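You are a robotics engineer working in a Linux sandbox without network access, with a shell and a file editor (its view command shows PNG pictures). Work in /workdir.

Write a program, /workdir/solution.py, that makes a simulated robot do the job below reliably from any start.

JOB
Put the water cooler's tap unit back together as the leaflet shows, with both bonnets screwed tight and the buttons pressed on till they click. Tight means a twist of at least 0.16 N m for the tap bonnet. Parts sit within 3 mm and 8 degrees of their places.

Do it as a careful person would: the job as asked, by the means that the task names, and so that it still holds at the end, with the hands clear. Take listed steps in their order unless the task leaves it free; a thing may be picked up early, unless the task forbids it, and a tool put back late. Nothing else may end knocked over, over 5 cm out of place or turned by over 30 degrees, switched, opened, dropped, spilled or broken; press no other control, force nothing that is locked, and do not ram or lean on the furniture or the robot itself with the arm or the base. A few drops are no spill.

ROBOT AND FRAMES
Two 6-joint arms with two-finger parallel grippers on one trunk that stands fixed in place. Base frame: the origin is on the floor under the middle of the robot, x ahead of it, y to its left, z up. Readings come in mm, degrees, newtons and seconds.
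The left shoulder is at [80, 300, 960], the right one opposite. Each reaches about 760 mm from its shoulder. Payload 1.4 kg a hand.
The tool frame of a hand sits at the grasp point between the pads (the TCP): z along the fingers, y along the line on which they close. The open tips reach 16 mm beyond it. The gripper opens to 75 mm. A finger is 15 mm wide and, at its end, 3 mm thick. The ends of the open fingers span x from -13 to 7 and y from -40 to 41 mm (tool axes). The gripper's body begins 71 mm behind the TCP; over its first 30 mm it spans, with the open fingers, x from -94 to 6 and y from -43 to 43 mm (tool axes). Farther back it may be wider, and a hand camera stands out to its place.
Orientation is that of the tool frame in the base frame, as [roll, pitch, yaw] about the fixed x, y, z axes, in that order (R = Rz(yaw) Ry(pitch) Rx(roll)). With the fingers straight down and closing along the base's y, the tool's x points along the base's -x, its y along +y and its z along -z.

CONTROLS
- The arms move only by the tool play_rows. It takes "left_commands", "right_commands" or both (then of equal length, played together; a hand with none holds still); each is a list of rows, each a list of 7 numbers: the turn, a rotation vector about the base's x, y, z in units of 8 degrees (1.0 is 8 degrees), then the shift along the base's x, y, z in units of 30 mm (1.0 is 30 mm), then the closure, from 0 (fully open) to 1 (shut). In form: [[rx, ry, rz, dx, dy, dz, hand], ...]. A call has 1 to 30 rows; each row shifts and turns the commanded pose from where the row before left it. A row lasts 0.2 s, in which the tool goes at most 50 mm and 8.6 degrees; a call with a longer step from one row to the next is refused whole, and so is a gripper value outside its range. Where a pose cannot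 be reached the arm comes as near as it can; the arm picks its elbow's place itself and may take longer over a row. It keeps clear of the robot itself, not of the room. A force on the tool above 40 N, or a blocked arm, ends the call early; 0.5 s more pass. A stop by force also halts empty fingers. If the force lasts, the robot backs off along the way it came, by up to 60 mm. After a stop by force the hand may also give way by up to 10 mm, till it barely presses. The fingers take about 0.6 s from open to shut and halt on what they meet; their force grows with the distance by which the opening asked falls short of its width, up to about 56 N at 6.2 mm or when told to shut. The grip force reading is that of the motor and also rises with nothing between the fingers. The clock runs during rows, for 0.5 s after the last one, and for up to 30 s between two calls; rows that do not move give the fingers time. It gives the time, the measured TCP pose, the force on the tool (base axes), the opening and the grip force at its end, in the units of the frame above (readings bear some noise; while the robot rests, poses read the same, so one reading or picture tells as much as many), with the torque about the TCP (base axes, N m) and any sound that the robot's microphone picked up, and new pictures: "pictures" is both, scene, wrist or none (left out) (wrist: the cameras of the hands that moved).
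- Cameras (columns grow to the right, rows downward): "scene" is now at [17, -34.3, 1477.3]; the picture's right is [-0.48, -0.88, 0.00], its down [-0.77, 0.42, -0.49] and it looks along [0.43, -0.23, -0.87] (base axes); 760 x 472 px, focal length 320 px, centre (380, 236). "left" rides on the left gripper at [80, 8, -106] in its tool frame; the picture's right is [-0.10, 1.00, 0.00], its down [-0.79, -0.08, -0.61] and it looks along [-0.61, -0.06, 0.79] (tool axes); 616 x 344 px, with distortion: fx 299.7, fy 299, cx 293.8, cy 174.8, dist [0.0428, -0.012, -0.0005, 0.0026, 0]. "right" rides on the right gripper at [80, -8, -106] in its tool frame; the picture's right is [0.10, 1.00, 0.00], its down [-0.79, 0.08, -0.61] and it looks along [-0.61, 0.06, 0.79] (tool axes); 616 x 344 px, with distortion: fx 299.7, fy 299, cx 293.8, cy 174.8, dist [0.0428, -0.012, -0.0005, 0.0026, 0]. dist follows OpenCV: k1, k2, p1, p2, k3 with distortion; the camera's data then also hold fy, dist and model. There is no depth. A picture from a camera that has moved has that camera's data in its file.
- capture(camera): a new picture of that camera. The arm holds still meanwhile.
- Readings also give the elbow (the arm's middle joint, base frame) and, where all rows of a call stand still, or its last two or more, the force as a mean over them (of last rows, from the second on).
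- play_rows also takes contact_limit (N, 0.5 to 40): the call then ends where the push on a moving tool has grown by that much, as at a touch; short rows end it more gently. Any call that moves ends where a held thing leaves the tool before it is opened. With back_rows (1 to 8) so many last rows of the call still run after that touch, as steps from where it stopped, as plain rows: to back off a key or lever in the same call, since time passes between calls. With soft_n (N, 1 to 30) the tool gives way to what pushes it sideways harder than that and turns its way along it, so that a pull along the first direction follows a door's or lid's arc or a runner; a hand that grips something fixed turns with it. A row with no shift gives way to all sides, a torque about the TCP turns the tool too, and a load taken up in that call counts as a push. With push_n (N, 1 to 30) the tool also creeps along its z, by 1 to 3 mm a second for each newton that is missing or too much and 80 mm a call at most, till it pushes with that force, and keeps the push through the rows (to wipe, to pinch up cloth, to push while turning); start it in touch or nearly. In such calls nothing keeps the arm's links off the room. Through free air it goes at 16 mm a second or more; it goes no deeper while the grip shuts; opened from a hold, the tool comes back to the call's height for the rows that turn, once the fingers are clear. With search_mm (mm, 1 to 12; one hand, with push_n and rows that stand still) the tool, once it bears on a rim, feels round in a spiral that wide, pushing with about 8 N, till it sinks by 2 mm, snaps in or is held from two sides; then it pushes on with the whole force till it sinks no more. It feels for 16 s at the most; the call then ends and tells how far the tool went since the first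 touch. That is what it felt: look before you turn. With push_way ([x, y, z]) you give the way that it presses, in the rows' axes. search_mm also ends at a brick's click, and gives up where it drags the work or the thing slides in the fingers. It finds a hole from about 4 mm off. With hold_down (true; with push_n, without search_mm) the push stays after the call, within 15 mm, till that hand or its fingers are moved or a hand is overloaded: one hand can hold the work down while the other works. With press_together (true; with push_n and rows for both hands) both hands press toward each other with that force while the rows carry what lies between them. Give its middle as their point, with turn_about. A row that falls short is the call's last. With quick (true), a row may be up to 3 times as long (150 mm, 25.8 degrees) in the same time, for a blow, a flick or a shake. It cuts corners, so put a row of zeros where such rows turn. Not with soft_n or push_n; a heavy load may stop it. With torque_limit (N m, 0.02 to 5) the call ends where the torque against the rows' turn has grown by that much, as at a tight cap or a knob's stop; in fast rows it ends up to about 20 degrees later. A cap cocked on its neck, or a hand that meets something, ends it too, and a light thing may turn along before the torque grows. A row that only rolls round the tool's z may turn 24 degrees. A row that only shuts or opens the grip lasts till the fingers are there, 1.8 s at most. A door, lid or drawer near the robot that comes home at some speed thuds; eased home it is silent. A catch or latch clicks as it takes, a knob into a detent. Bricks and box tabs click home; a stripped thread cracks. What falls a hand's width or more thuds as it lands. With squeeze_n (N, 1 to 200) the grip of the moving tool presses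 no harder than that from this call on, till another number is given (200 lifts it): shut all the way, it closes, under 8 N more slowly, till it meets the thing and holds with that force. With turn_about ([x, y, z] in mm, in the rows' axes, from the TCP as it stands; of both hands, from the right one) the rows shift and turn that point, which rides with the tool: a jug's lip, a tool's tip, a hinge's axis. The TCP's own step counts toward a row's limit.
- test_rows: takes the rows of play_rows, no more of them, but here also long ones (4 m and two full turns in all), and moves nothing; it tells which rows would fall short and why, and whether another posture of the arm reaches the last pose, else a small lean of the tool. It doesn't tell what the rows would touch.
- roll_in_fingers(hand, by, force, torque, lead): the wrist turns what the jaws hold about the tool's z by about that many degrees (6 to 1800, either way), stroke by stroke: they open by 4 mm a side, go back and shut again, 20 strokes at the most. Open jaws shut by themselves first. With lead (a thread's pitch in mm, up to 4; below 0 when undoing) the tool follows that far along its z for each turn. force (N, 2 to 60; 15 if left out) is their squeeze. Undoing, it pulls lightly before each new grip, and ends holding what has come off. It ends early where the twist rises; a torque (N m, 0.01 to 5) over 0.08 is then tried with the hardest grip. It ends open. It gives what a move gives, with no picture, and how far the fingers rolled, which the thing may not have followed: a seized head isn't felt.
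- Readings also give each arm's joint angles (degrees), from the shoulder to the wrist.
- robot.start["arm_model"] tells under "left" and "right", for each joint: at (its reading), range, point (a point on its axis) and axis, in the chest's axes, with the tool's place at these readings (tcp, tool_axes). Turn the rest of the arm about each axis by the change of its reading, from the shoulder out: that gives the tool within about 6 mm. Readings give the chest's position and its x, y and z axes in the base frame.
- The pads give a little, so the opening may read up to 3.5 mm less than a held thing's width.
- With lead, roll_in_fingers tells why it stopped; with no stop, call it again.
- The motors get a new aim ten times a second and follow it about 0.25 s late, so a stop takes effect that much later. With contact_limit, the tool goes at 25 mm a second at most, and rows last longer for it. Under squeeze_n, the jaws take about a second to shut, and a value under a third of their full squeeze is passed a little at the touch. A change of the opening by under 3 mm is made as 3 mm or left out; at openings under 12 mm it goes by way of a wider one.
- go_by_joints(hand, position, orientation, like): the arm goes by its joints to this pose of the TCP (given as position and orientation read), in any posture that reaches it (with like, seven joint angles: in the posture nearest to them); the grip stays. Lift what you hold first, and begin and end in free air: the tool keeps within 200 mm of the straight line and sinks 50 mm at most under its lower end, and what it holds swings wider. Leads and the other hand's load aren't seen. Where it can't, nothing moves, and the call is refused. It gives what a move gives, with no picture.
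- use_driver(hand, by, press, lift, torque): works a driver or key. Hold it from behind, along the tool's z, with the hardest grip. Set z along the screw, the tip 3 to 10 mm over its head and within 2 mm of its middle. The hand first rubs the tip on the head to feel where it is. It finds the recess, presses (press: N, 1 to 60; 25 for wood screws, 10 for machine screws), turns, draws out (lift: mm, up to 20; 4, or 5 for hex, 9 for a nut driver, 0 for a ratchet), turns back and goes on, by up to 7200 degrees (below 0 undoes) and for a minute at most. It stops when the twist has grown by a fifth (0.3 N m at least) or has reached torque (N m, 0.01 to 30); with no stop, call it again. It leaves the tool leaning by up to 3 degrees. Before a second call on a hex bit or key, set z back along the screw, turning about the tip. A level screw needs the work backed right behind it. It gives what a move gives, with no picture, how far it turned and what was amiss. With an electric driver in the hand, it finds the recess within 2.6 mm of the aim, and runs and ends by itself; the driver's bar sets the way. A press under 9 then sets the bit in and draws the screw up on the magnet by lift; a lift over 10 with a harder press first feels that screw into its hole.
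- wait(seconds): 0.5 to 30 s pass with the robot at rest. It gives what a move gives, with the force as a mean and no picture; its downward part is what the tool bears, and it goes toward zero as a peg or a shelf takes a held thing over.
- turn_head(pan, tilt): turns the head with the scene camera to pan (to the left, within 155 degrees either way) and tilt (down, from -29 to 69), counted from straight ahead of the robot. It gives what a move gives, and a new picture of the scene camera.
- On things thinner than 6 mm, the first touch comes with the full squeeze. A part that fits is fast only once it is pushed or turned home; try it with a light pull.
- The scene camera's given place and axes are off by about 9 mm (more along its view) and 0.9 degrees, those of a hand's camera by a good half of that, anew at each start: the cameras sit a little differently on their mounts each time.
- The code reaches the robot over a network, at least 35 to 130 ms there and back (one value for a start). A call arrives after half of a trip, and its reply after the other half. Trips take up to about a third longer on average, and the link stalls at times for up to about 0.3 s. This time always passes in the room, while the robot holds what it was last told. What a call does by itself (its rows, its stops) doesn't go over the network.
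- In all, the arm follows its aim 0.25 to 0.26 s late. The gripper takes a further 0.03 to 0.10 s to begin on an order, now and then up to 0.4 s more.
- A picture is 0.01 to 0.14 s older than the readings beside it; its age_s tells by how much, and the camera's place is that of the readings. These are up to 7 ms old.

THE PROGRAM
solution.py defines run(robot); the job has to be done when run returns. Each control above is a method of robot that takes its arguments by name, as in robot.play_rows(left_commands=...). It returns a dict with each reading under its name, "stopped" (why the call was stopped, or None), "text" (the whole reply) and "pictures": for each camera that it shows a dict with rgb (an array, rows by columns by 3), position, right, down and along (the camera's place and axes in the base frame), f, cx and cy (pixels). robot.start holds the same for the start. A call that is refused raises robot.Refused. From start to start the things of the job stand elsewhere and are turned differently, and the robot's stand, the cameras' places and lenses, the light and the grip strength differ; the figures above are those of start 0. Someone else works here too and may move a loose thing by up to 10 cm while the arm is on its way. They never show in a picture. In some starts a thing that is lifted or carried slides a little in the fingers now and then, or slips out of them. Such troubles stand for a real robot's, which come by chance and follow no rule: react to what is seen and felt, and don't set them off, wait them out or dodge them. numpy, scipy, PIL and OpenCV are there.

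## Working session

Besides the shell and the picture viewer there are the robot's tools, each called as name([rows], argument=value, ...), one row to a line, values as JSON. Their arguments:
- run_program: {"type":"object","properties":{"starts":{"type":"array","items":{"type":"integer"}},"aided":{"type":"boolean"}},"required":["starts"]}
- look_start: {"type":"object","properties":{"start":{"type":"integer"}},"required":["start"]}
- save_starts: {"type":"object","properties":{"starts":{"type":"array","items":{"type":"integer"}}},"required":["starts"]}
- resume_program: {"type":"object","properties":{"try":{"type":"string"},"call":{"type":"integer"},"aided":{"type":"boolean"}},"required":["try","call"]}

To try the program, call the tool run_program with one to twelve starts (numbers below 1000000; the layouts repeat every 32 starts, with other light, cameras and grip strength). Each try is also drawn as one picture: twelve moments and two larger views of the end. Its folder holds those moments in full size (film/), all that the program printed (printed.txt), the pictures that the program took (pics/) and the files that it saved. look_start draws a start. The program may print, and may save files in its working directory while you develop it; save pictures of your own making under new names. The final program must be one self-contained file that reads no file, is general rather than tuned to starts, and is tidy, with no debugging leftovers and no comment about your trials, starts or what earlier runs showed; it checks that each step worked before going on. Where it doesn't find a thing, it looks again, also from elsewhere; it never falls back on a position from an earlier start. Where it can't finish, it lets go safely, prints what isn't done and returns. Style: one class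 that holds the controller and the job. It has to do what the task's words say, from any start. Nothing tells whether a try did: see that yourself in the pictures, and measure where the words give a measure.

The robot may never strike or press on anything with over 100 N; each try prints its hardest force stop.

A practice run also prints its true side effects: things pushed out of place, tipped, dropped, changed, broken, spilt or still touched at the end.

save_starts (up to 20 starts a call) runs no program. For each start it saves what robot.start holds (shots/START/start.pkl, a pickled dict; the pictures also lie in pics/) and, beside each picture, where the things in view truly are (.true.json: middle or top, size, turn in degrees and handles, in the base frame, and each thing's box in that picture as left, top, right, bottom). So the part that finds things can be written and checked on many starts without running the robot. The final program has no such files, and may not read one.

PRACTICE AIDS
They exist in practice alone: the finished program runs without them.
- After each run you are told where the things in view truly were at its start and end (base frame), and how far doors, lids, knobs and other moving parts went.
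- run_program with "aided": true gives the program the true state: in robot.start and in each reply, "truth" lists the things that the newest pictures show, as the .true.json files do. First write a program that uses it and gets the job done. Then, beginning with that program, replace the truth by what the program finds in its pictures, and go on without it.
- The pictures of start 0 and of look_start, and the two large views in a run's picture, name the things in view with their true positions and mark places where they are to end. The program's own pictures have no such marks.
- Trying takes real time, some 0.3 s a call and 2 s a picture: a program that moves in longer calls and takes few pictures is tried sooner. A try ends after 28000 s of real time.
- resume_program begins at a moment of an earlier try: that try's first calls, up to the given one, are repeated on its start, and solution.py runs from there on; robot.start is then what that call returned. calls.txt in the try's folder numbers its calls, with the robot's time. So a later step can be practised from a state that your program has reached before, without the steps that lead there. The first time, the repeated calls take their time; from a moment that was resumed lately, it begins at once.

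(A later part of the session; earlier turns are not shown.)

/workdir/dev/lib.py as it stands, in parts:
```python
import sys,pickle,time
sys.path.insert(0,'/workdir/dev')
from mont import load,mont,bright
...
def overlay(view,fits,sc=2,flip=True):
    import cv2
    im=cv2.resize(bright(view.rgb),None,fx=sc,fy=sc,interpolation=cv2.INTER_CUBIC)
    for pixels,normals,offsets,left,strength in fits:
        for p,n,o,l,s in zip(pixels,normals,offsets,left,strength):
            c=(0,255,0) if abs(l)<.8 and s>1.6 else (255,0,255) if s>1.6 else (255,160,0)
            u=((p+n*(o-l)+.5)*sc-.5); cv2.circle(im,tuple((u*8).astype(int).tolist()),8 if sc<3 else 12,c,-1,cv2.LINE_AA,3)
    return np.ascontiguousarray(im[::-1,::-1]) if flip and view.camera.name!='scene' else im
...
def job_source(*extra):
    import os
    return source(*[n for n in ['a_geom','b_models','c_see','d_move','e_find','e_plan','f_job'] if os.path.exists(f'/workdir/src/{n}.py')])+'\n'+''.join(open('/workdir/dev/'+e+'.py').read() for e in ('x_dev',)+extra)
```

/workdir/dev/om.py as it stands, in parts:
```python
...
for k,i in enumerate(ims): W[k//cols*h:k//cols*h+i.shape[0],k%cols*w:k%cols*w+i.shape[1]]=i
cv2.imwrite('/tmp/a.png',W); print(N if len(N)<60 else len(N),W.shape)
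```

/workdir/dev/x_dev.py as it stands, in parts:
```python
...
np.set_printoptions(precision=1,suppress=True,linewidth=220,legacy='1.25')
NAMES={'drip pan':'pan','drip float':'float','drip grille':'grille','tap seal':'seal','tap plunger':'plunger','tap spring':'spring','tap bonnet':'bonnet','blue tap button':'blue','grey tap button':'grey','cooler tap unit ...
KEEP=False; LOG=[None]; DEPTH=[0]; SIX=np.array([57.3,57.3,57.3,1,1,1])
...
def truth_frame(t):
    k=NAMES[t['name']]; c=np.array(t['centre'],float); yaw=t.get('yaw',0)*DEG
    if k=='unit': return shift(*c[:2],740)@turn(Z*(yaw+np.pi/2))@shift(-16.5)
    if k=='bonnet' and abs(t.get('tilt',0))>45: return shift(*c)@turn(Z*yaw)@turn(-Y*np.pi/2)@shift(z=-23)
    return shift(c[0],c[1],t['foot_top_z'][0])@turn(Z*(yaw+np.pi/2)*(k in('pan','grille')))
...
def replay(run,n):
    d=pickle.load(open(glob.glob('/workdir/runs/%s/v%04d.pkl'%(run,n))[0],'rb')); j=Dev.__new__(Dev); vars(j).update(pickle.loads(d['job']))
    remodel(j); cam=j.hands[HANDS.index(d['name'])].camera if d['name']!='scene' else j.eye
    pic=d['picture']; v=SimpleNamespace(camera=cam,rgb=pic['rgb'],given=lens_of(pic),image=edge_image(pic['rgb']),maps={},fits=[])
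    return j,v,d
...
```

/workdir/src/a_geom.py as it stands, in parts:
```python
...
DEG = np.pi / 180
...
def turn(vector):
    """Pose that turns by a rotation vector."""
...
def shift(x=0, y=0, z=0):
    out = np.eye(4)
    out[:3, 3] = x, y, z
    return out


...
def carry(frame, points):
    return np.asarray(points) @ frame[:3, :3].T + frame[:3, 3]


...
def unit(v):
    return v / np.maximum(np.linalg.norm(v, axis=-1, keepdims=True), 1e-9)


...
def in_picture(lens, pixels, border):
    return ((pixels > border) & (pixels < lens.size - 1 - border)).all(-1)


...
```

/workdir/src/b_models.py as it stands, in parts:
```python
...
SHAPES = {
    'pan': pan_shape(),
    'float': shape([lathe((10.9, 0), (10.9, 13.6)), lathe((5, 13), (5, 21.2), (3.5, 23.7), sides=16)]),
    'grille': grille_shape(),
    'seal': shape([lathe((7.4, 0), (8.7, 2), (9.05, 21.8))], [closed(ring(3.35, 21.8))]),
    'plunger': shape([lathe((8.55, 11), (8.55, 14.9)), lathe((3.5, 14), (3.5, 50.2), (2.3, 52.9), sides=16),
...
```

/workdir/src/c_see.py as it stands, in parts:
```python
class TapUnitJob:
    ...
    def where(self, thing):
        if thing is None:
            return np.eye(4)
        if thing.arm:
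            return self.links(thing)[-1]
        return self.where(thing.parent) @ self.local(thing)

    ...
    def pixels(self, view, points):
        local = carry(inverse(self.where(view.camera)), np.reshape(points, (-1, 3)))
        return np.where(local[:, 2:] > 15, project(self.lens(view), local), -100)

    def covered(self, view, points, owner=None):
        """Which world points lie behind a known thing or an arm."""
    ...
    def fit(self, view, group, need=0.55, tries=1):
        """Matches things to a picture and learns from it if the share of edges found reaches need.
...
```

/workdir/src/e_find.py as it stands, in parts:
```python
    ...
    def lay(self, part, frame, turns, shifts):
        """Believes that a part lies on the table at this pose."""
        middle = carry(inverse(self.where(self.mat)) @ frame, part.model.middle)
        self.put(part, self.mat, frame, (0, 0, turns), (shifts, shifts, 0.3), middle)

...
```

```bash
cd /workdir; for s in 0 8 31; do echo == $s; grep -E 'CHECK|PLAN|HOME|TROUB|!#|confirm|travel|REFUS' runs/025_start$s/dev.txt | sed -E 's/CHECKPOINT/CK/; s/ +/ /g; s/ d\[.*//; s/rating //' | cut -c1-125; done
```

```text
== 0
 confirm True ['0.89', '0.89', '0.89', '0.59', '0.55', '0.36'] bonnet@mat [ 35. -213.7 17.4] ax[57.3 2. ] y2.0
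 confirm False ['0.55', '0.55', '0.55', '0.55', '0.55', '0.52'] bonnet@mat [-264. 351.7 17.4] ax[-0. 57.3] y90.0
 confirm False ['0.66', '0.64', '0.64', '0.55', '0.52', '0.46'] bonnet@mat [ 45.1 130.8 17.4] ax[13.7 55.6] y76.1
 confirm True ['0.93', '0.93', '0.93'] plunger@mat [-220.9 -223.5 -0. ] ax[0. 0.] y0.3
 confirm False ['0.57', '0.57', '0.48', '0.47', '0.46', '0.41'] bonnet@mat [ 49.2 173.7 17.4] ax[ 0. -57.3] y-90.0
 confirm True ['0.71', '0.71', '0.71', '0.69', '0.57', '0.55'] bonnet@mat [-293.6 390.4 17.4] ax[57.3 0.1] y0.1
 CK pan0 call 55 t 150.0 cpu 32
 PLAN pan 0 left grasp 7 lean 45 19.5 to [-0.8 0. 19. ] [-0.2 -0. 1. ] 1s
 HOME gaps 0.2 0.6 
 CK float0 call 102 t 217.2 cpu 39
 PLAN float 0 right grasp 6 lean 48 18.8 to [-0.1 0. 17.9] [-0.2 -0. 1. ] 1s
 NOTHOME gaps 2.1 2.1 pan@unit [-1.1 -0.7 12. ] ax[0. 0.] y-0.1
 HOME gaps 0.6 0.6 pan@unit [-1.4 -0.9 12. ] ax[0. 0.] y-0.1
 CK grille0 call 168 t 311.7 cpu 48
 PLAN grille 0 right grasp 30 lean -20 15.6 to [-1.2 0. 38.8] [-0.3 -0. 1. ] 0s
 HOME gaps 3.3 2.7 pan@unit [-1.5 -0.8 12. ] ax[0. 0.] y-0.1
 CK seal1 call 227 t 409.1 cpu 55
 PLAN seal 1 right grasp 5 lean 42 22.4 to [ -0. 52.1 166. ] [0. 0. 1.] 1s
 HOME gaps 1.4 1.5 
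 CK seal-1 call 290 t 504.2 cpu 59
 PLAN seal -1 right grasp 5 lean 42 22.0 to [ 0. -52.1 166. ] [0. 0. 1.] 0s
 HOME gaps -0.1 -0.1 
 CK plunger1 call 350 t 588.3 cpu 63
 PLAN plunger 1 right grasp 5 lean 42 24.0 to [ -0. 52.1 177. ] [0. 0. 1.] 1s
 HOME gaps 0.5 0.5 
 CK plunger-1 call 403 t 669.5 cpu 67
 PLAN plunger -1 right grasp 6 lean 48 23.7 to [ 0. -52.1 177. ] [0. 0. 1.] 0s
 HOME gaps 0.2 0.2 
 CK spring1 call 457 t 748.2 cpu 70
 PLAN spring 1 right grasp 5 lean 42 20.6 to [ 0. 52.1 192. ] [0. 0. 1.] 1s
 travel right False [ 590.9 -68.6 1016.5] 0s
 TROUBLE #474 the way with the spring is blocked
 PLAN spring 1 right grasp 5 lean 42 20.5 to [ 0. 52.1 192. ] [0. 0. 1.] 1s
 travel right False [ 590.3 -69.6 1017.1] 0s
 TROUBLE #508 the way with the spring is blocked
 PLAN spring 1 right grasp 5 lean 42 20.5 to [ 0. 52.1 192. ] [0. 0. 1.] 1s
 HOME gaps -0.0 -0.0 plunger@unit [ 0.2 52. 177.5] ax[-0.1 -0.2] y-0.0
 CK spring-1 call 576 t 910.6 cpu 80
 PLAN spring -1 right grasp 5 lean 42 20.7 to [ 0. -52.1 192. ] [0. 0. 1.] 0s
 HOME gaps 0.4 0.3 plunger@unit [ 0.2 -52.2 177.1] ax[-0.1 -0. ] y0.0
 CK end call 628 t 985.5 cpu 83
== 8
 confirm True ['1.00', '1.00', '1.00', '1.00', '0.92', '0.89'] bonnet@mat [-150.5 303.2 17.4] ax[11.1 56.2] y78.8
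 confirm True ['0.89', '0.89', '0.89', '0.89', '0.75', '0.73'] bonnet@mat [ -30.2 -236.1 17.4] ax[41.7 39.3] y43.3
 CK pan0 call 37 t 105.1 cpu 16
 PLAN pan 0 right grasp 59 lean 20 18.4 to [-1.4 0. 20.9] [-0.3 -0. 1. ] 1s
 HOME gaps 0.8 -1.1 
 CK float0 call 86 t 169.4 cpu 21
 PLAN float 0 right grasp 6 lean 48 18.1 to [-0.1 0. 17.9] [-0.2 -0. 1. ] 1s
 HOME gaps 0.4 0.4 pan@unit [-0.3 0.7 12.1] ax[0. 0.] y0.4
 CK grille0 call 135 t 248.4 cpu 27
 PLAN grille 0 right grasp 29 lean -35 14.8 to [-1.2 -0. 38.8] [-0.3 0. 1. ] 1s
 NOTHOME gaps 5.3 3.2 pan@unit [ 0. 0.7 12.1] ax[0. 0.] y0.5
 NOTHOME gaps 5.8 2.9 pan@unit [-0.3 4. 12.1] ax[0. 0.] y0.3
 NOTHOME gaps 6.0 2.9 pan@unit [-0.5 6.2 12.1] ax[0. 0.] y0.3
 NOTHOME gaps 4.8 3.0 pan@unit [-0.7 9.5 12.1] ax[0. 0.] y0.0
 NOTHOME gaps 6.4 3.9 pan@unit [-0.6 13.2 12.1] ax[0. 0.] y-0.3
 NOTHOME gaps 5.2 2.5 pan@unit [-0.5 14.6 12.1] ax[0. 0.] y-0.3
 TROUBLE #317 the grille did not go home
 TROUBLE #318 found no place to lay the grille down
 TROUBLE #319 found no place to lay the grille down
 TROUBLE #320 found no place to lay the grille down
 CK end call 320 t 436.1 cpu 46
== 31
 confirm True ['1.00', '1.00', '1.00'] float@mat [-188.3 -243.7 0. ] ax[0. 0.] y-0.6
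 confirm True ['1.00', '1.00'] grille@mat [-158.1 -104.8 10. ] ax[0. 0.] y-0.1
 confirm True ['0.97', '0.97', '0.96', '0.83', '0.81', '0.46'] bonnet@mat [ 8.7 -179.3 17.4] ax[ 1.3 -57.3] y-88.7
 confirm True ['0.83', '0.83', '0.75', '0.74', '0.69', '0.65'] bonnet@mat [ 17.2 222.1 17.4] ax[-22.2 -52.8] y-112.8
 confirm True ['0.90', '0.90', '0.90'] plunger@mat [ 82.8 -214.6 0. ] ax[0. 0.] y3.4
 CK pan0 call 48 t 138.8 cpu 24
 PLAN pan 0 left grasp 7 lean 45 19.2 to [-0.8 0. 19. ] [-0.2 0. 1. ] 1s
 HOME gaps 0.0 2.5 
 TROUBLE #89 the pan sits askew
 PLAN pan 0 left grasp 8 lean 52 17.5 to [-0.4 0. 17.1] [-0.2 0. 1. ] 1s
 NOTHOME gaps 2.5 3.9 
 NOTHOME gaps 2.2 3.8 
 HOME gaps -0.8 -0.2 
 CK float0 call 190 t 318.7 cpu 40
 PLAN float 0 right grasp 6 lean 48 17.8 to [-0.1 0. 17.9] [-0.2 -0. 1. ] 1s
 NOTHOME gaps 2.0 2.0 pan@unit [-0.1 -0.7 12.2] ax[0. 0.] y0.2
 NOTHOME gaps 2.7 2.7 pan@unit [-0.6 -0.6 12.2] ax[0. 0.] y0.2
 NOTHOME gaps 3.4 3.5 pan@unit [-0.8 -0.5 12.2] ax[0. 0.] y0.1
 NOTHOME gaps 3.0 3.1 pan@unit [-0.9 -0.5 12.1] ax[0. 0.] y0.2
 NOTHOME gaps 3.7 3.8 pan@unit [-0.9 -0.4 12.1] ax[0. 0.] y0.4
 NOTHOME gaps 3.5 3.6 pan@unit [-0.9 -0.4 12.1] ax[0. 0.] y0.4
 TROUBLE #340 the float did not go home
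 PLAN float 0 left grasp 7 lean 53 18.5 to [-0.1 0. 17.9] [-0.2 -0. 1. ] 1s
 HOME gaps -0.3 -0.3 pan@unit [-0.9 -0.5 12. ] ax[0. 0.] y0.5
 CK grille0 call 399 t 568.9 cpu 59
 PLAN grille 0 right grasp 30 lean -20 15.4 to [-1.2 0. 38.8] [-0.3 0. 1. ] 1s
 HOME gaps 3.3 2.2 pan@unit [-1.1 -1.2 12. ] ax[0. 0.] y0.4
 CK seal1 call 459 t 664.4 cpu 65
 PLAN seal 1 left grasp 5 lean 42 21.9 to [ 0. 52.1 166. ] [0. 0. 1.] 0s
 HOME gaps 0.7 0.6 
 CK seal-1 call 507 t 746.0 cpu 69
 PLAN seal -1 right grasp 5 lean 42 21.2 to [ 0. -52.1 166. ] [0. 0. 1.] 0s
 HOME gaps -0.4 -0.3 
 TROUBLE #557 the seal sits askew
 PLAN seal -1 right grasp 5 lean 42 21.1 to [ -0. -52.1 166. ] [0. 0. 1.] 0s
 HOME gaps -0.6 -0.6 
 TROUBLE #612 the seal sits askew
 PLAN seal -1 right grasp 5 lean 42 21.2 to [ 0. -52.1 166. ] [0. 0. 1.] 0s
 HOME gaps 0.8 1.0 
 CK plunger1 call 654 t 947.8 cpu 80
 PLAN plunger 1 left grasp 6 lean 48 23.7 to [ 0. 52.1 177. ] [0. 0. 1.] 1s
 HOME gaps 0.9 0.9 
 CK plunger-1 call 710 t 1034.8 cpu 83
 PLAN plunger -1 right grasp 6 lean 48 21.8 to [ 0. -52.1 177. ] [0. 0. 1.] 0s
 HOME gaps 0.2 0.2 
 CK spring1 call 761 t 1110.6 cpu 86
 PLAN spring 1 left grasp 6 lean 48 20.3 to [ 0. 52.1 192. ] [0. 0. 1.] 1s
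 HOME gaps 0.1 0.1 plunger@unit [ 0.1 52.6 177.3] ax[0. 0.2] y0.0
 CK spring-1 call 829 t 1204.3 cpu 91
 PLAN spring -1 right grasp 5 lean 42 19.7 to [ 0. -52.1 192. ] [0. 0. 1.] 0s
 HOME gaps 0.0 -0.0 plunger@unit [ 0.3 -52.4 177. ] ax[0.2 0. ] y0.0
 CK end call 890 t 1291.5 cpu 94
```

```bash
cd /workdir; cat > dev/lg.sh <<'E'
#!/bin/bash
# lg.sh RUN FROM TO : log lines between call numbers
awk -v a=$2 -v b=$3 '{ if (match($0,/#[0-9]+/)) n=substr($0,RSTART+1,RLENGTH-1)+0; if (n>=a && n<=b) print }' /workdir/runs/$1/dev.txt | sed -E 's/ +/ /g; s/\[ /[/g; s/ \]/]/g; s/ T\[[^]]*\]//; s/ op [0-9.]+//; s/(pan|float|grille|seal|plunger|spring|bonnet|button)@/@/' | cut -c1-${4:-150}
E
cat > dev/sm.sh <<'E'
#!/bin/bash
# sm.sh RUN : summary
for d in /workdir/runs/$1*; do echo == $(basename $d) $(tail -1 $d/printed.txt); grep -E "${2:-TROUB|!#|travel|REFUS|NOTHOME|FAILED|Error}" $d/dev.txt | sed -E 's/CHECKPOINT/CK/; s/ +/ /g; s/ d\[.*//; s/rating //; s/ (pan|plunger)@unit.*//' | cut -c1-110; done
E
chmod +x dev/*.sh; dev/lg.sh 025_start8 150 210; echo; dev/lg.sh 025_start31 65 90; echo; dev/lg.sh 025_start31 215 280
```

```text
 #152 r un.98 gr.00 @right [-163. -115.2 53.9] ax[0.1 0.7] y-180.0 d[-1.5 -0.5 0.4] t1
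 > mate #152
 #155 r un.59 un.71 gr.94 @right [-2.1 -5.2 63.8] ax[-16.8 3.] y-179.6 d[-2. 0.2 -0.9] t17
 #158 r un.76 gr.98 pa.91 @right [0.9 -1.5 52.3] ax[-18. 2.] y-178.9 d[-1.2 0.6 -0.5] t18
 #159 l un.72 un.88 gr.93 pa.46 @right [-0.5 -0.5 52.5] ax[-17.8 2.2] y-179.4 d[-1.3 0.5 -0.3] t18
 settle 8 [0.4 0.5 0.3 0.6 0.2 0.5] 
 #168 r un.65 un.71 gr.98 @right [0.2 -0.1 49.] ax[-18.5 1.6] y-179.1 d[0.1 0.1 0.3] t19
 #169 l un.87 gr.80 pa.47 @right [0.3 -0.1 48.8] ax[-18.4 1.7] y-179.2 d[0.1 0.1 0.] t19
 settle 6 [0.4 1.1 0.1 0.4 -0.2 0.4] 
 nudge #176 [0.4 1.1 0. 0.3 -0.1 -0.8] h 3.3 F[-0.9 0.3 -1.2]
 nudge #177 [0.2 1.2 -0.1 0.4 -0.7 -3.3] h 2.3 F[-0.5 -0.8 -0.1]
 nudge #178 [0.1 0.8 0.4 -0.1 -0.6 -3.3] h 2.3 F[0. -1.1 0.5]
 nudge #179 [-0. 1.4 0.2 -1.8 -1. -4.9] h 2.9 F[-0.1 -0.1 -1.5]
 #184 r un.78 gr.00 @right [-3.5 4.1 43.7] ax[-19. -1.1] y-179.4 d[0.1 0.2 -0.] t19
 #185 l un.86 gr.91 pa.49 @right [-3.6 4.1 43.6] ax[-18.9 -1.] y-179.3 d[-0. 0.2 -0.2] t19
 NOTHOME gaps 5.3 3.2 @unit [0. 0.7 12.1] ax[0. 0.] y0.5 d[0.1 -0.1 -0.1] t0
 #187 r un.77 gr.00 @right [-6.3 3.9 48.8] ax[-18.6 -1.] y-179.4 d[-0.6 0.1 0.1] t19
 #188 l un.86 gr.90 pa.56 @right [-6.4 3.9 48.8] ax[-18.5 -1.] y-179.3 d[-0.7 0.1 0.] t19
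 settle 2 [0.2 0.2 0.1 0.4 0.3 -1.1] 
 #191 r un.72 un.75 gr.98 @right [0.2 -0.3 51.] ax[-18.2 1.4] y-179.2 d[-0.1 0.2 0.3] t18
 #192 l un.85 gr.84 pa.43 @right [0.1 -0.4 51.1] ax[-18.1 1.4] y-179.2 d[-0.2 0.2 0.3] t18
 settle 4 [-0.1 0.3 0.4 0.2 -0.1 -0.9] 
 nudge #197 [-0.2 1.1 0.3 -2.2 -0.5 -2.5] h 6.4 F[-0.4 0. -0.8]
 nudge #198 [-0.1 0.4 0.2 0.3 -0.6 -1.1] h 1.5 F[-0.8 -0.2 -1.3]
 nudge #199 [-0.1 0.6 0.2 -0. -0.4 -2.8] h 1.8 F[-0.2 0.2 -0.8]
 nudge #200 [-0.6 1.1 0.1 -2. -1. -4.5] h 2.5 F[-1. -0.4 0.6]
 #205 r un.79 gr.00 pa.96 @right [-3.3 5.2 44.3] ax[-19.8 -1.5] y-179.4 d[-0.7 0.6 0.5] t20
 #206 l un.86 gr.89 pa.12 @right [-3.3 5.3 44.] ax[-19.7 -1.3] y-179.3 d[-0.8 0.6 0.3] t20
 NOTHOME gaps 5.8 2.9 @unit [-0.3 4. 12.1] ax[0. 0.] y0.3 d[-0.2 3.5 -0.1] t0
 #208 r un.75 gr.00 @right [-4.8 5.2 47.] ax[-19.5 -1.5] y-179.4 d[-0.3 0.5 0.3] t20
 #209 l un.86 gr.93 pa.23 @right [-4.9 5.2 47.] ax[-19.5 -1.4] y-179.3 d[-0.4 0.5 0.2] t20
 settle 6 [-1.2 0.3 0.1 0.3 0.2 -0.6] 

 #67 l un.68 un.67 pa.94 @left [1.3 3.6 31.9] ax[-13.4 -2.] y-0.6 d[0. 1. 0.3] t15
 #68 r un.90 pa.67 @left [1. 3.5 31.9] ax[-13.3 -2.] y-0.7 d[-0.4 1.5 0.3] t15
 settle 3 [0.1 -0.2 -0.1 -0.4 -0.4 -1.3] 
 #72 l un.65 un.67 pa.91 @left [2.9 1.6 31.3] ax[-13.7 -1.2] y-0.4 d[0.5 1.7 0.7] t15
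 #73 r un.91 pa.64 @left [2.8 1.6 31.2] ax[-13.7 -1.2] y-0.4 d[0.3 1.6 0.6] t15
 settle 2 [0.2 -0.2 -0.1 -0.3 -0.3 -1.] 
 nudge #76 [0. -0.3 -0.1 0.7 -0.5 2.2] h 1.8 F[-1. 0.3 0.3]
 nudge #77 [0.5 0.1 -0.1 -0.7 1. -2.] h 1.0 F[-1.1 -0.1 0.5]
 nudge #78 [-0. 0.3 0.3 -0.4 1.1 -2.2] h 1.2 F[-0.7 0. -0.2]
 nudge #79 [0.2 0.3 0.3 -1. 1.4 -2.] h -0.0 F[-0.9 1.3 -0.5]
 #84 l un.86 pa.89 @left [3. 0.7 20.8] ax[-14.9 0.7] y1.1 d[-0.8 1.8 -0.9] t16
 #85 r un.90 pa.65 @left [3.1 0.7 20.8] ax[-14.9 0.6] y1.1 d[-0.5 1.8 -0.8] t16
 HOME gaps 0.0 2.5 
 > leave_seated #85
 #88 l un.80 pa.68 @unit [-0.2 0.1 15.2] ax[-4.3 0.1] y0.0 d[-2.7 2.2 -0.1] t6
 #89 r un.89 pa.47 pa.62 @unit [1.7 -1.7 16.1] ax[-7.7 0.5] y0.3 d[-1.5 0.5 0.8] t6
 TROUBLE #89 the pan sits askew
 PLAN pan 0 left grasp 8 lean 52 rating 17.5 to [-0.4 0. 17.1] [-0.2 0. 1.] 1s

 #215 l un.61 un.65 fl.90 pa.26 @right [-0.1 -10. 32.8] ax[-9.3 0.8] y-3.3 d[1.5 -5.6 -1.5] t10
 settle 3 [0.1 0.9 -0.4 0.2 -0.4 1.1] 
 #219 r un.48 un.95 fl.86 pa.65 @right [6.8 -3.7 26.1] ax[-10.1 -0.9] y2.5 d[1.9 -3.8 -0.2] t10
 #220 l un.85 fl.81 pa.61 @right [6.3 -3.6 26.1] ax[-10. -0.8] y2.4 d[-0.2 -0.8 -0.2] t10
 settle 3 [-0.3 -0.1 -4.2 0.3 0. 0.1] 
 nudge #224 [-0.3 -0.2 -4.1 1. 0.4 0.9] h -1.0 F[-0.1 0.2 0.1]
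 #227 r un.57 un.79 pa.64 @right [-1. -2.8 20.] ax[-9.1 -1.2] y0.8 d[-1.4 0.7 -0.3] t10
 #228 l un.77 fl.67 fl.71 pa.68 @right [-0.2 -2.6 20.1] ax[-9.6 -1.2] y0.6 d[-0. -1.1 -0.3] t10
 NOTHOME gaps 2.0 2.0 @unit [-0.1 -0.7 12.2] ax[0. 0.] y0.2 d[0.1 0. -0.1] t0
 #230 r un.81 fl.82 pa.59 @right [-1.9 -3.3 27.3] ax[-9.1 -1.3] y0.5 d[0.5 -0.9 -0.] t9
 #231 l un.83 fl.78 pa.67 @right [-1.7 -3.2 27.3] ax[-9.1 -1.2] y0.4 d[0.6 -1.9 -0.] t9
 settle 4 [-0.9 1.1 -2.4 -0.4 0.2 -0.7] 
 #236 r un.75 fl.85 pa.12 @right [0.2 -0.2 25.7] ax[-10.1 -1.3] y2.4 d[0.5 -2. -0.6] t10
 #237 l un.81 fl.84 pa.67 @right [0.1 -0.3 25.8] ax[-10.1 -1.3] y2.4 d[0.5 -2.1 -0.6] t10
 settle 4 [-0.4 1.3 -3.2 0.4 0.2 0.] 
 nudge #242 [-0.3 1.4 -3.3 0.5 0.2 1.4] h -1.4 F[0. -0.4 0.]
 #245 r un.86 pa.31 @right [-0.7 -2.4 20.2] ax[-9.7 -0.5] y-0.5 d[-0.2 -0.8 -1.1] t10
 #246 l un.83 fl.72 fl.84 pa.66 @right [-0.5 -2.3 20.9] ax[-10.7 -0.6] y-0.6 d[-0.2 -0.8 -0.5] t10
 NOTHOME gaps 2.7 2.7 @unit [-0.6 -0.6 12.2] ax[0. 0.] y0.2 d[-0.1 0. -0.1] t0
 #248 r un.83 fl.80 pa.14 @right [-2.9 -3.4 24.4] ax[-9.8 -0.4] y-0.6 d[-0.4 -0.8 -1.] t10
 #249 l un.81 fl.94 pa.66 @right [-2.6 -3.4 24.4] ax[-9.8 -0.5] y-0.6 d[-0. -0.9 -0.9] t10
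 settle 5 [-0.3 1.8 -0.8 0.4 0.4 -0.3] 
 #255 r un.88 fl.85 pa.19 @right [0.6 -1.1 26.] ax[-10.8 -0.4] y0.4 d[1. -0.5 -1.3] t11
 #256 l un.81 fl.91 pa.65 @right [0.3 -1.2 26.1] ax[-10.8 -0.4] y0.5 d[0.7 -0.6 -1.3] t11
 settle 8 [-0.1 2.5 -1.5 0.9 0.9 -0.1] FAIL
 nudge #265 [-0.6 2.7 -1.1 0.4 -0.3 0.4] h -0.3 F[0.2 0.1 0.4]
 #268 r un.81 pa.32 @right [-1.7 -2.1 21.] ax[-10. -0.4] y-0.3 d[-0.1 -1.4 -0.3] t10
 #269 l un.79 fl.69 fl.87 pa.65 @right [-1.5 -2.1 21.8] ax[-11.4 -0.3] y-0.4 d[-0.2 -1.4 0.4] t10
 NOTHOME gaps 3.4 3.5 @unit [-0.8 -0.5 12.2] ax[0. 0.] y0.1 d[-0.1 0.3 -0.1] t0
 #271 r un.86 fl.88 pa.14 @right [-3.8 -3.2 24.6] ax[-9.8 -0.4] y-0.4 d[-0.1 -0.4 -0.7] t10
 #272 l un.77 fl.94 pa.68 @right [-3.8 -3.3 24.7] ax[-9.8 -0.4] y-0.4 d[-0.1 -0.5 -0.7] t10
 settle 8 [-1.1 1.8 -0.2 1.2 -1. 0.2] FAIL
```

```bash
cd /workdir; export OMP_NUM_THREADS=1 OPENBLAS_NUM_THREADS=1; grep -E 'locate|confirm|^ *#' runs/025_start0/dev.txt | sed -n 9,40p | grep -E -B1 'bonnet' | cut -c1-110 | head -24; dev/lg.sh 025_start31 553 557; dev/lg.sh 025_start31 608 612; cat > /tmp/t3.py <<'E'
import sys; sys.path.insert(0,'/workdir/dev')
from lib import *
exec(job_source())
ims=[]
for f in sorted(glob.glob('/workdir/runs/025_start0/v*.pkl'))[:30]:
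    n=int(f[-8:-4])
    if n>55: break
    j,v,d=replay('025_start0',n); j.robot=SimpleNamespace(truth=d['truth'],n=0)
    if n<10: continue
    j.fit(v,[j.unit,j.mat])
    b=[p for p in j.parts if p.name=='bonnet'][1]
    F=truth_frame(dict(name='tap bonnet',centre=[652,32,757.4],yaw=-96,tilt=90))
    j.lay(b,F,3,1.5); c=j.pixels(v,carry(F,b.model.middle))[0]
    if not in_picture(v.given,c,30): continue
    v.fits=[]; s=j.fit(v,[b],0)
    if s<0: continue
    print(n,d['name'],'%.2f'%s,end='; ')
    im=overlay(v,[q[:5] for q in v.fits],4,False); c=(c*4).astype(int); im=im[c[1]-120:c[1]+120,c[0]-120:c[0]+120]
    ims.append(np.ascontiguousarray(im[::-1,::-1]))
while len(ims)%6: ims.append(ims[0]*0)
cv2.imwrite('/tmp/a.png',np.vstack([np.hstack(ims[i:i+6]) for i in range(0,len(ims),6)])[...,::-1])
E
rm -f /tmp/a.png; python3 /tmp/t3.py
```

```text
 locate 9 pan [(2.9, [451.0, 33.0, 752.0]), (1.4, [332.0, 199.0, 752.0])]
 locate 9 bonnet [(1.7, [651.0, -333.0, 757.0]), (0.8, [645.0, 34.0, 757.0])]
 #34 r un.95 
 confirm True ['0.89', '0.89', '0.89', '0.59', '0.55', '0.36'] bonnet@mat [  35.  -213.7   17.4] ax[57.3  2. ]
 locate 10 bonnet [(0.9, [330.0, 256.0, 757.0]), (0.8, [644.0, 34.0, 757.0])]
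 #38 l un.00 
 confirm False ['0.55', '0.55', '0.55', '0.55', '0.55', '0.52'] bonnet@mat [-264.   351.7   17.4] ax[-0.  57.3
 #40 l un.93 
 confirm False ['0.66', '0.64', '0.64', '0.55', '0.52', '0.46'] bonnet@mat [ 45.1 130.8  17.4] ax[13.7 55.6] y
--
  #51 l un.94 
  locate 16 bonnet [(0.8, [643.0, 31.0, 757.0]), (0.5, [325.0, 264.0, 757.0])]
  #53 l un.90 
  confirm False ['0.57', '0.57', '0.48', '0.47', '0.46', '0.41'] bonnet@mat [ 49.2 173.7  17.4] ax[  0.  -57.3
  #55 l un.00 
  confirm True ['0.71', '0.71', '0.71', '0.69', '0.57', '0.55'] bonnet@mat [-293.6  390.4   17.4] ax[57.3  0.1
 #553 l un.91 @right [0.4 -51.9 165.8] ax[1. 1.2] y11.0 d[-0.7 0.3 -0.3] t1
 HOME gaps -0.4 -0.3 
 > leave_seated #553
 #556 r un.89 se.80 @unit [0.1 -51.8 166.4] ax[0.1 0.2] y-0.0 d[-1.3 0.2 0.3] t0
 #557 l un.92 se.72 se.93 @unit [0.1 -51.9 167.] ax[3.8 -10.1] y0.4 d[-0.4 -1.9 0.7] t0
 TROUBLE #557 the seal sits askew
 PLAN seal -1 right grasp 5 lean 42 rating 21.1 to [-0. -52.1 166.] [0. 0. 1.] 0s
 #608 l un.92 @right [0.6 -52. 165.6] ax[1.4 0.5] y10.1 d[-0.3 0.1 -0.5] t0
 HOME gaps -0.6 -0.6 
 > leave_seated #608
 #611 r un.92 se.82 @unit [0.1 -52.1 166.4] ax[0.1 -0.5] y0.0 d[-1.1 -0.1 0.3] t0
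 #612 l un.91 se.69 se.97 @unit [0.4 -52.1 167.1] ax[2.9 -10.4] y0.3 d[-0.3 -2. 0.8] t0
 TROUBLE #612 the seal sits askew
 PLAN seal -1 right grasp 5 lean 42 rating 21.2 to [0. -52.1 166.] [0. 0. 1.] 0s
10 right 0.50; 12 right 0.55; 20 right 0.75; 24 left 0.60; 26 left 0.67; 28 left 0.73; 30 left 0.81; 32 scene 0.74; 40 left 0.47; 47 left 0.64; 49 left 0.66; 51 left 0.73; 53 left 0.86; 
```

View /tmp/a.png

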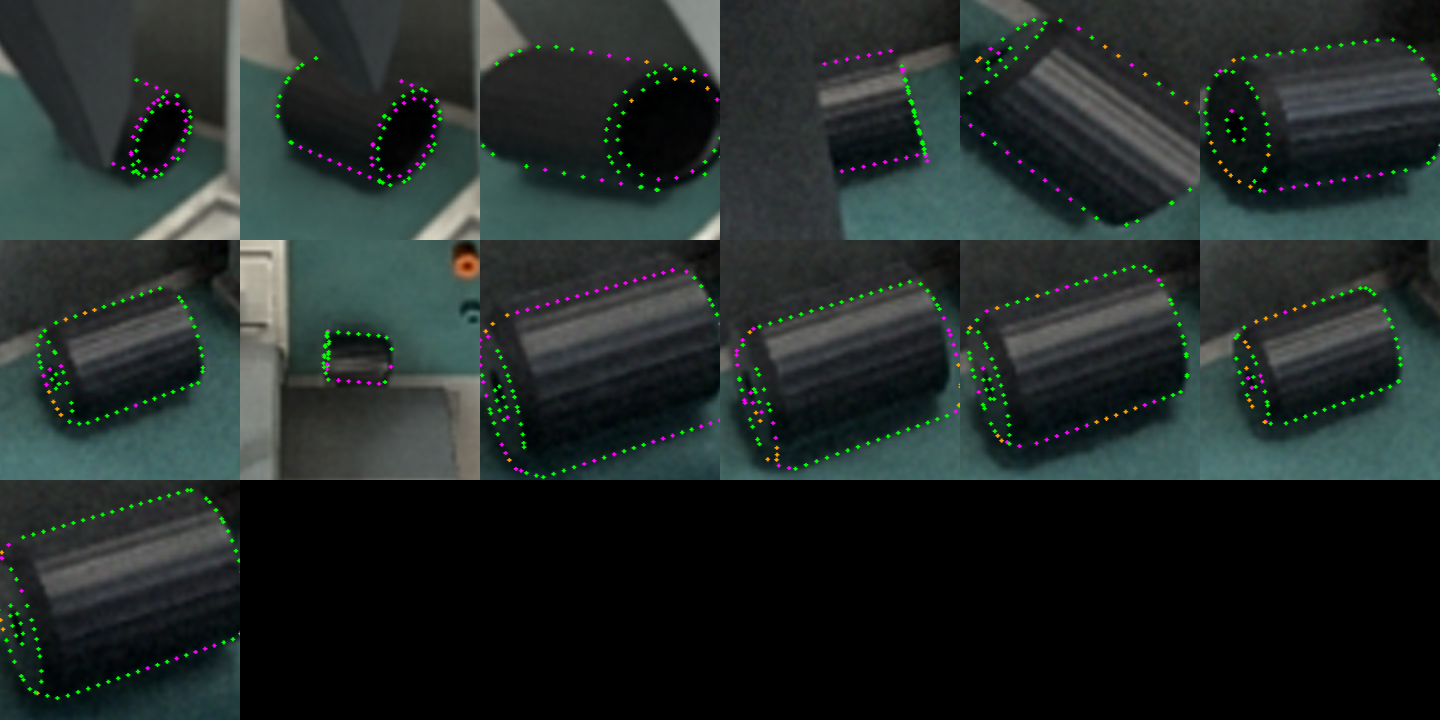

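```bash
cd /workdir; export OMP_NUM_THREADS=1 OPENBLAS_NUM_THREADS=1; cat > dev/edg.py <<'E'
import sys; sys.path.insert(0,'/workdir/dev')
from lib import *
exec(job_source())
cv2.setNumThreads(1)
def norm(image):
    grain = np.median(np.linalg.norm(image[:, 2:] - image[:, :-2], axis=2)); return image / max(grain, 1.0)
def mk(lw,k,off,cb=0.6,gam=0):
    def f(rgb):
        image=cv2.GaussianBlur(rgb.astype(np.float32),(0,0),.6); r,g,b=cv2.split(image); L=(r+g+b)/3; m=np.median(L)
        gain=(m+off*m)/(L+off*m)
        if cb>.6: r,g,b=cv2.split(cv2.GaussianBlur(rgb.astype(np.float32),(0,0),cb)); gain=(m+off*m)/((r+g+b)/3+off*m)
        if gam: L=2*np.sqrt((L+.15*m)*1.15*m)
        return norm(cv2.merge([lw*L,k*.8*(r-g)*gain,k*.6*(b-(r+g)/2)*gain]).astype(np.float32))
    return f
V={'A':edge_image,'D1':mk(1,1,.25),'D2':mk(.8,1.6,.25,.9),'D3':mk(.8,1.6,.25,.9,1),'D4':mk(.8,2.5,.15,1.1,1)}
V={k:V[k] for k in sys.argv[1].split(',')}
res={}; rnd=np.random.default_rng(0)
for run in sys.argv[2:]:
  for f in sorted(glob.glob('/workdir/runs/%s/v*.pkl'%run)):
    n=int(f[-8:-4])
    if n<12 or n>60: continue
    j,v,d=replay(run,n); j.robot=SimpleNamespace(truth=d['truth'],n=0)
    if d['name']=='scene' or j.fit(v,[j.unit,j.mat])<.8: continue
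    U=[t for t in d['truth'] if t['name']=='cooler tap unit']; 
    todo=[]
    for t in d['truth']:
        k=NAMES.get(t['name'])
        if k in(None,'unit') or t['centre'][2]>770: continue
        p=[p for p in j.parts if p.name.split()[0]==k and not any(p is q for q,_,_ in todo)][0]
        F=truth_frame(t); j.lay(p,F,0,0); todo.append((p,F,rnd.normal(size=3)))
    base=j.state.copy(),j.doubt.copy()
    for name,fn in V.items():
        v.image=fn(v.rgb); v.maps={}
        for p,F,e in todo:
            m=carry(F,p.model.middle); dist=np.linalg.norm(m-j.where(v.camera)[:3,3])
            if dist>400 or not in_picture(v.given,j.pixels(v,m)[0],25) or j.covered(v,(m+Z*p.model.middle[2]*1.2)[None],p)[0]: continue
            j.state,j.doubt=base[0].copy(),base[1].copy(); j.doubt*=0.01
            j.lay(p,shift(*m+[3*e[0],3*e[1],0])@turn(Z*4*DEG*e[2])@shift(*-m)@F,8,5)
            s=j.fit(v,[p],0)
            if s>0: res.setdefault((p.kind,name),[]).append((s,np.linalg.norm((carry(j.where(p),p.model.middle)-m)[:2])))
            j.state,j.doubt=base[0].copy(),base[1].copy(); j.lay(p,F,0,0)
for k in SHAPES:
    print('%-8s'%k,len(res[k,list(V)[0]]),' | '.join('%s s%.2f e%.1f bad%.2f'%(n,*np.median(res[k,n],0),np.mean(np.array(res[k,n])[:,1]>3)) for n in V))
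E
R="025_start0 025_start8 025_start31 024_start4"; (python3 dev/edg.py A,D1 $R > /tmp/o1 &  python3 dev/edg.py D2,D3,D4 $R > /tmp/o2; wait); cat /tmp/o1 /tmp/o2
```

```text
pan      7 A s0.68 e0.8 bad0.00 | D1 s0.70 e1.1 bad0.14
float    10 A s0.89 e1.8 bad0.00 | D1 s0.70 e1.6 bad0.00
grille   9 A s1.00 e1.5 bad0.00 | D1 s1.00 e1.5 bad0.00
seal     27 A s0.94 e0.7 bad0.00 | D1 s0.90 e1.0 bad0.00
plunger  19 A s0.87 e0.9 bad0.05 | D1 s0.87 e0.9 bad0.05
spring   22 A s0.76 e1.1 bad0.00 | D1 s0.77 e1.1 bad0.00
bonnet   36 A s0.81 e1.3 bad0.19 | D1 s0.85 e1.3 bad0.19
button   17 A s0.94 e0.7 bad0.00 | D1 s0.96 e0.6 bad0.00
pan      7 D2 s0.63 e1.0 bad0.14 | D3 s0.63 e0.9 bad0.00 | D4 s0.63 e1.7 bad0.00
float    10 D2 s0.59 e1.6 bad0.00 | D3 s0.60 e1.6 bad0.00 | D4 s0.55 e1.6 bad0.00
grille   9 D2 s1.00 e1.5 bad0.00 | D3 s0.99 e1.5 bad0.00 | D4 s0.99 e1.6 bad0.00
seal     27 D2 s0.75 e0.9 bad0.04 | D3 s0.75 e1.0 bad0.00 | D4 s0.65 e1.1 bad0.00
plunger  19 D2 s0.88 e0.9 bad0.05 | D3 s0.90 e0.8 bad0.05 | D4 s0.88 e0.8 bad0.05
spring   22 D2 s0.82 e1.1 bad0.00 | D3 s0.78 e1.1 bad0.00 | D4 s0.86 e1.0 bad0.00
bonnet   36 D2 s0.82 e1.3 bad0.19 | D3 s0.85 e1.3 bad0.14 | D4 s0.79 e1.4 bad0.22
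button   17 D2 s0.97 e0.8 bad0.00 | D3 s0.97 e0.8 bad0.00 | D4 s0.97 e0.9 bad0.00
```

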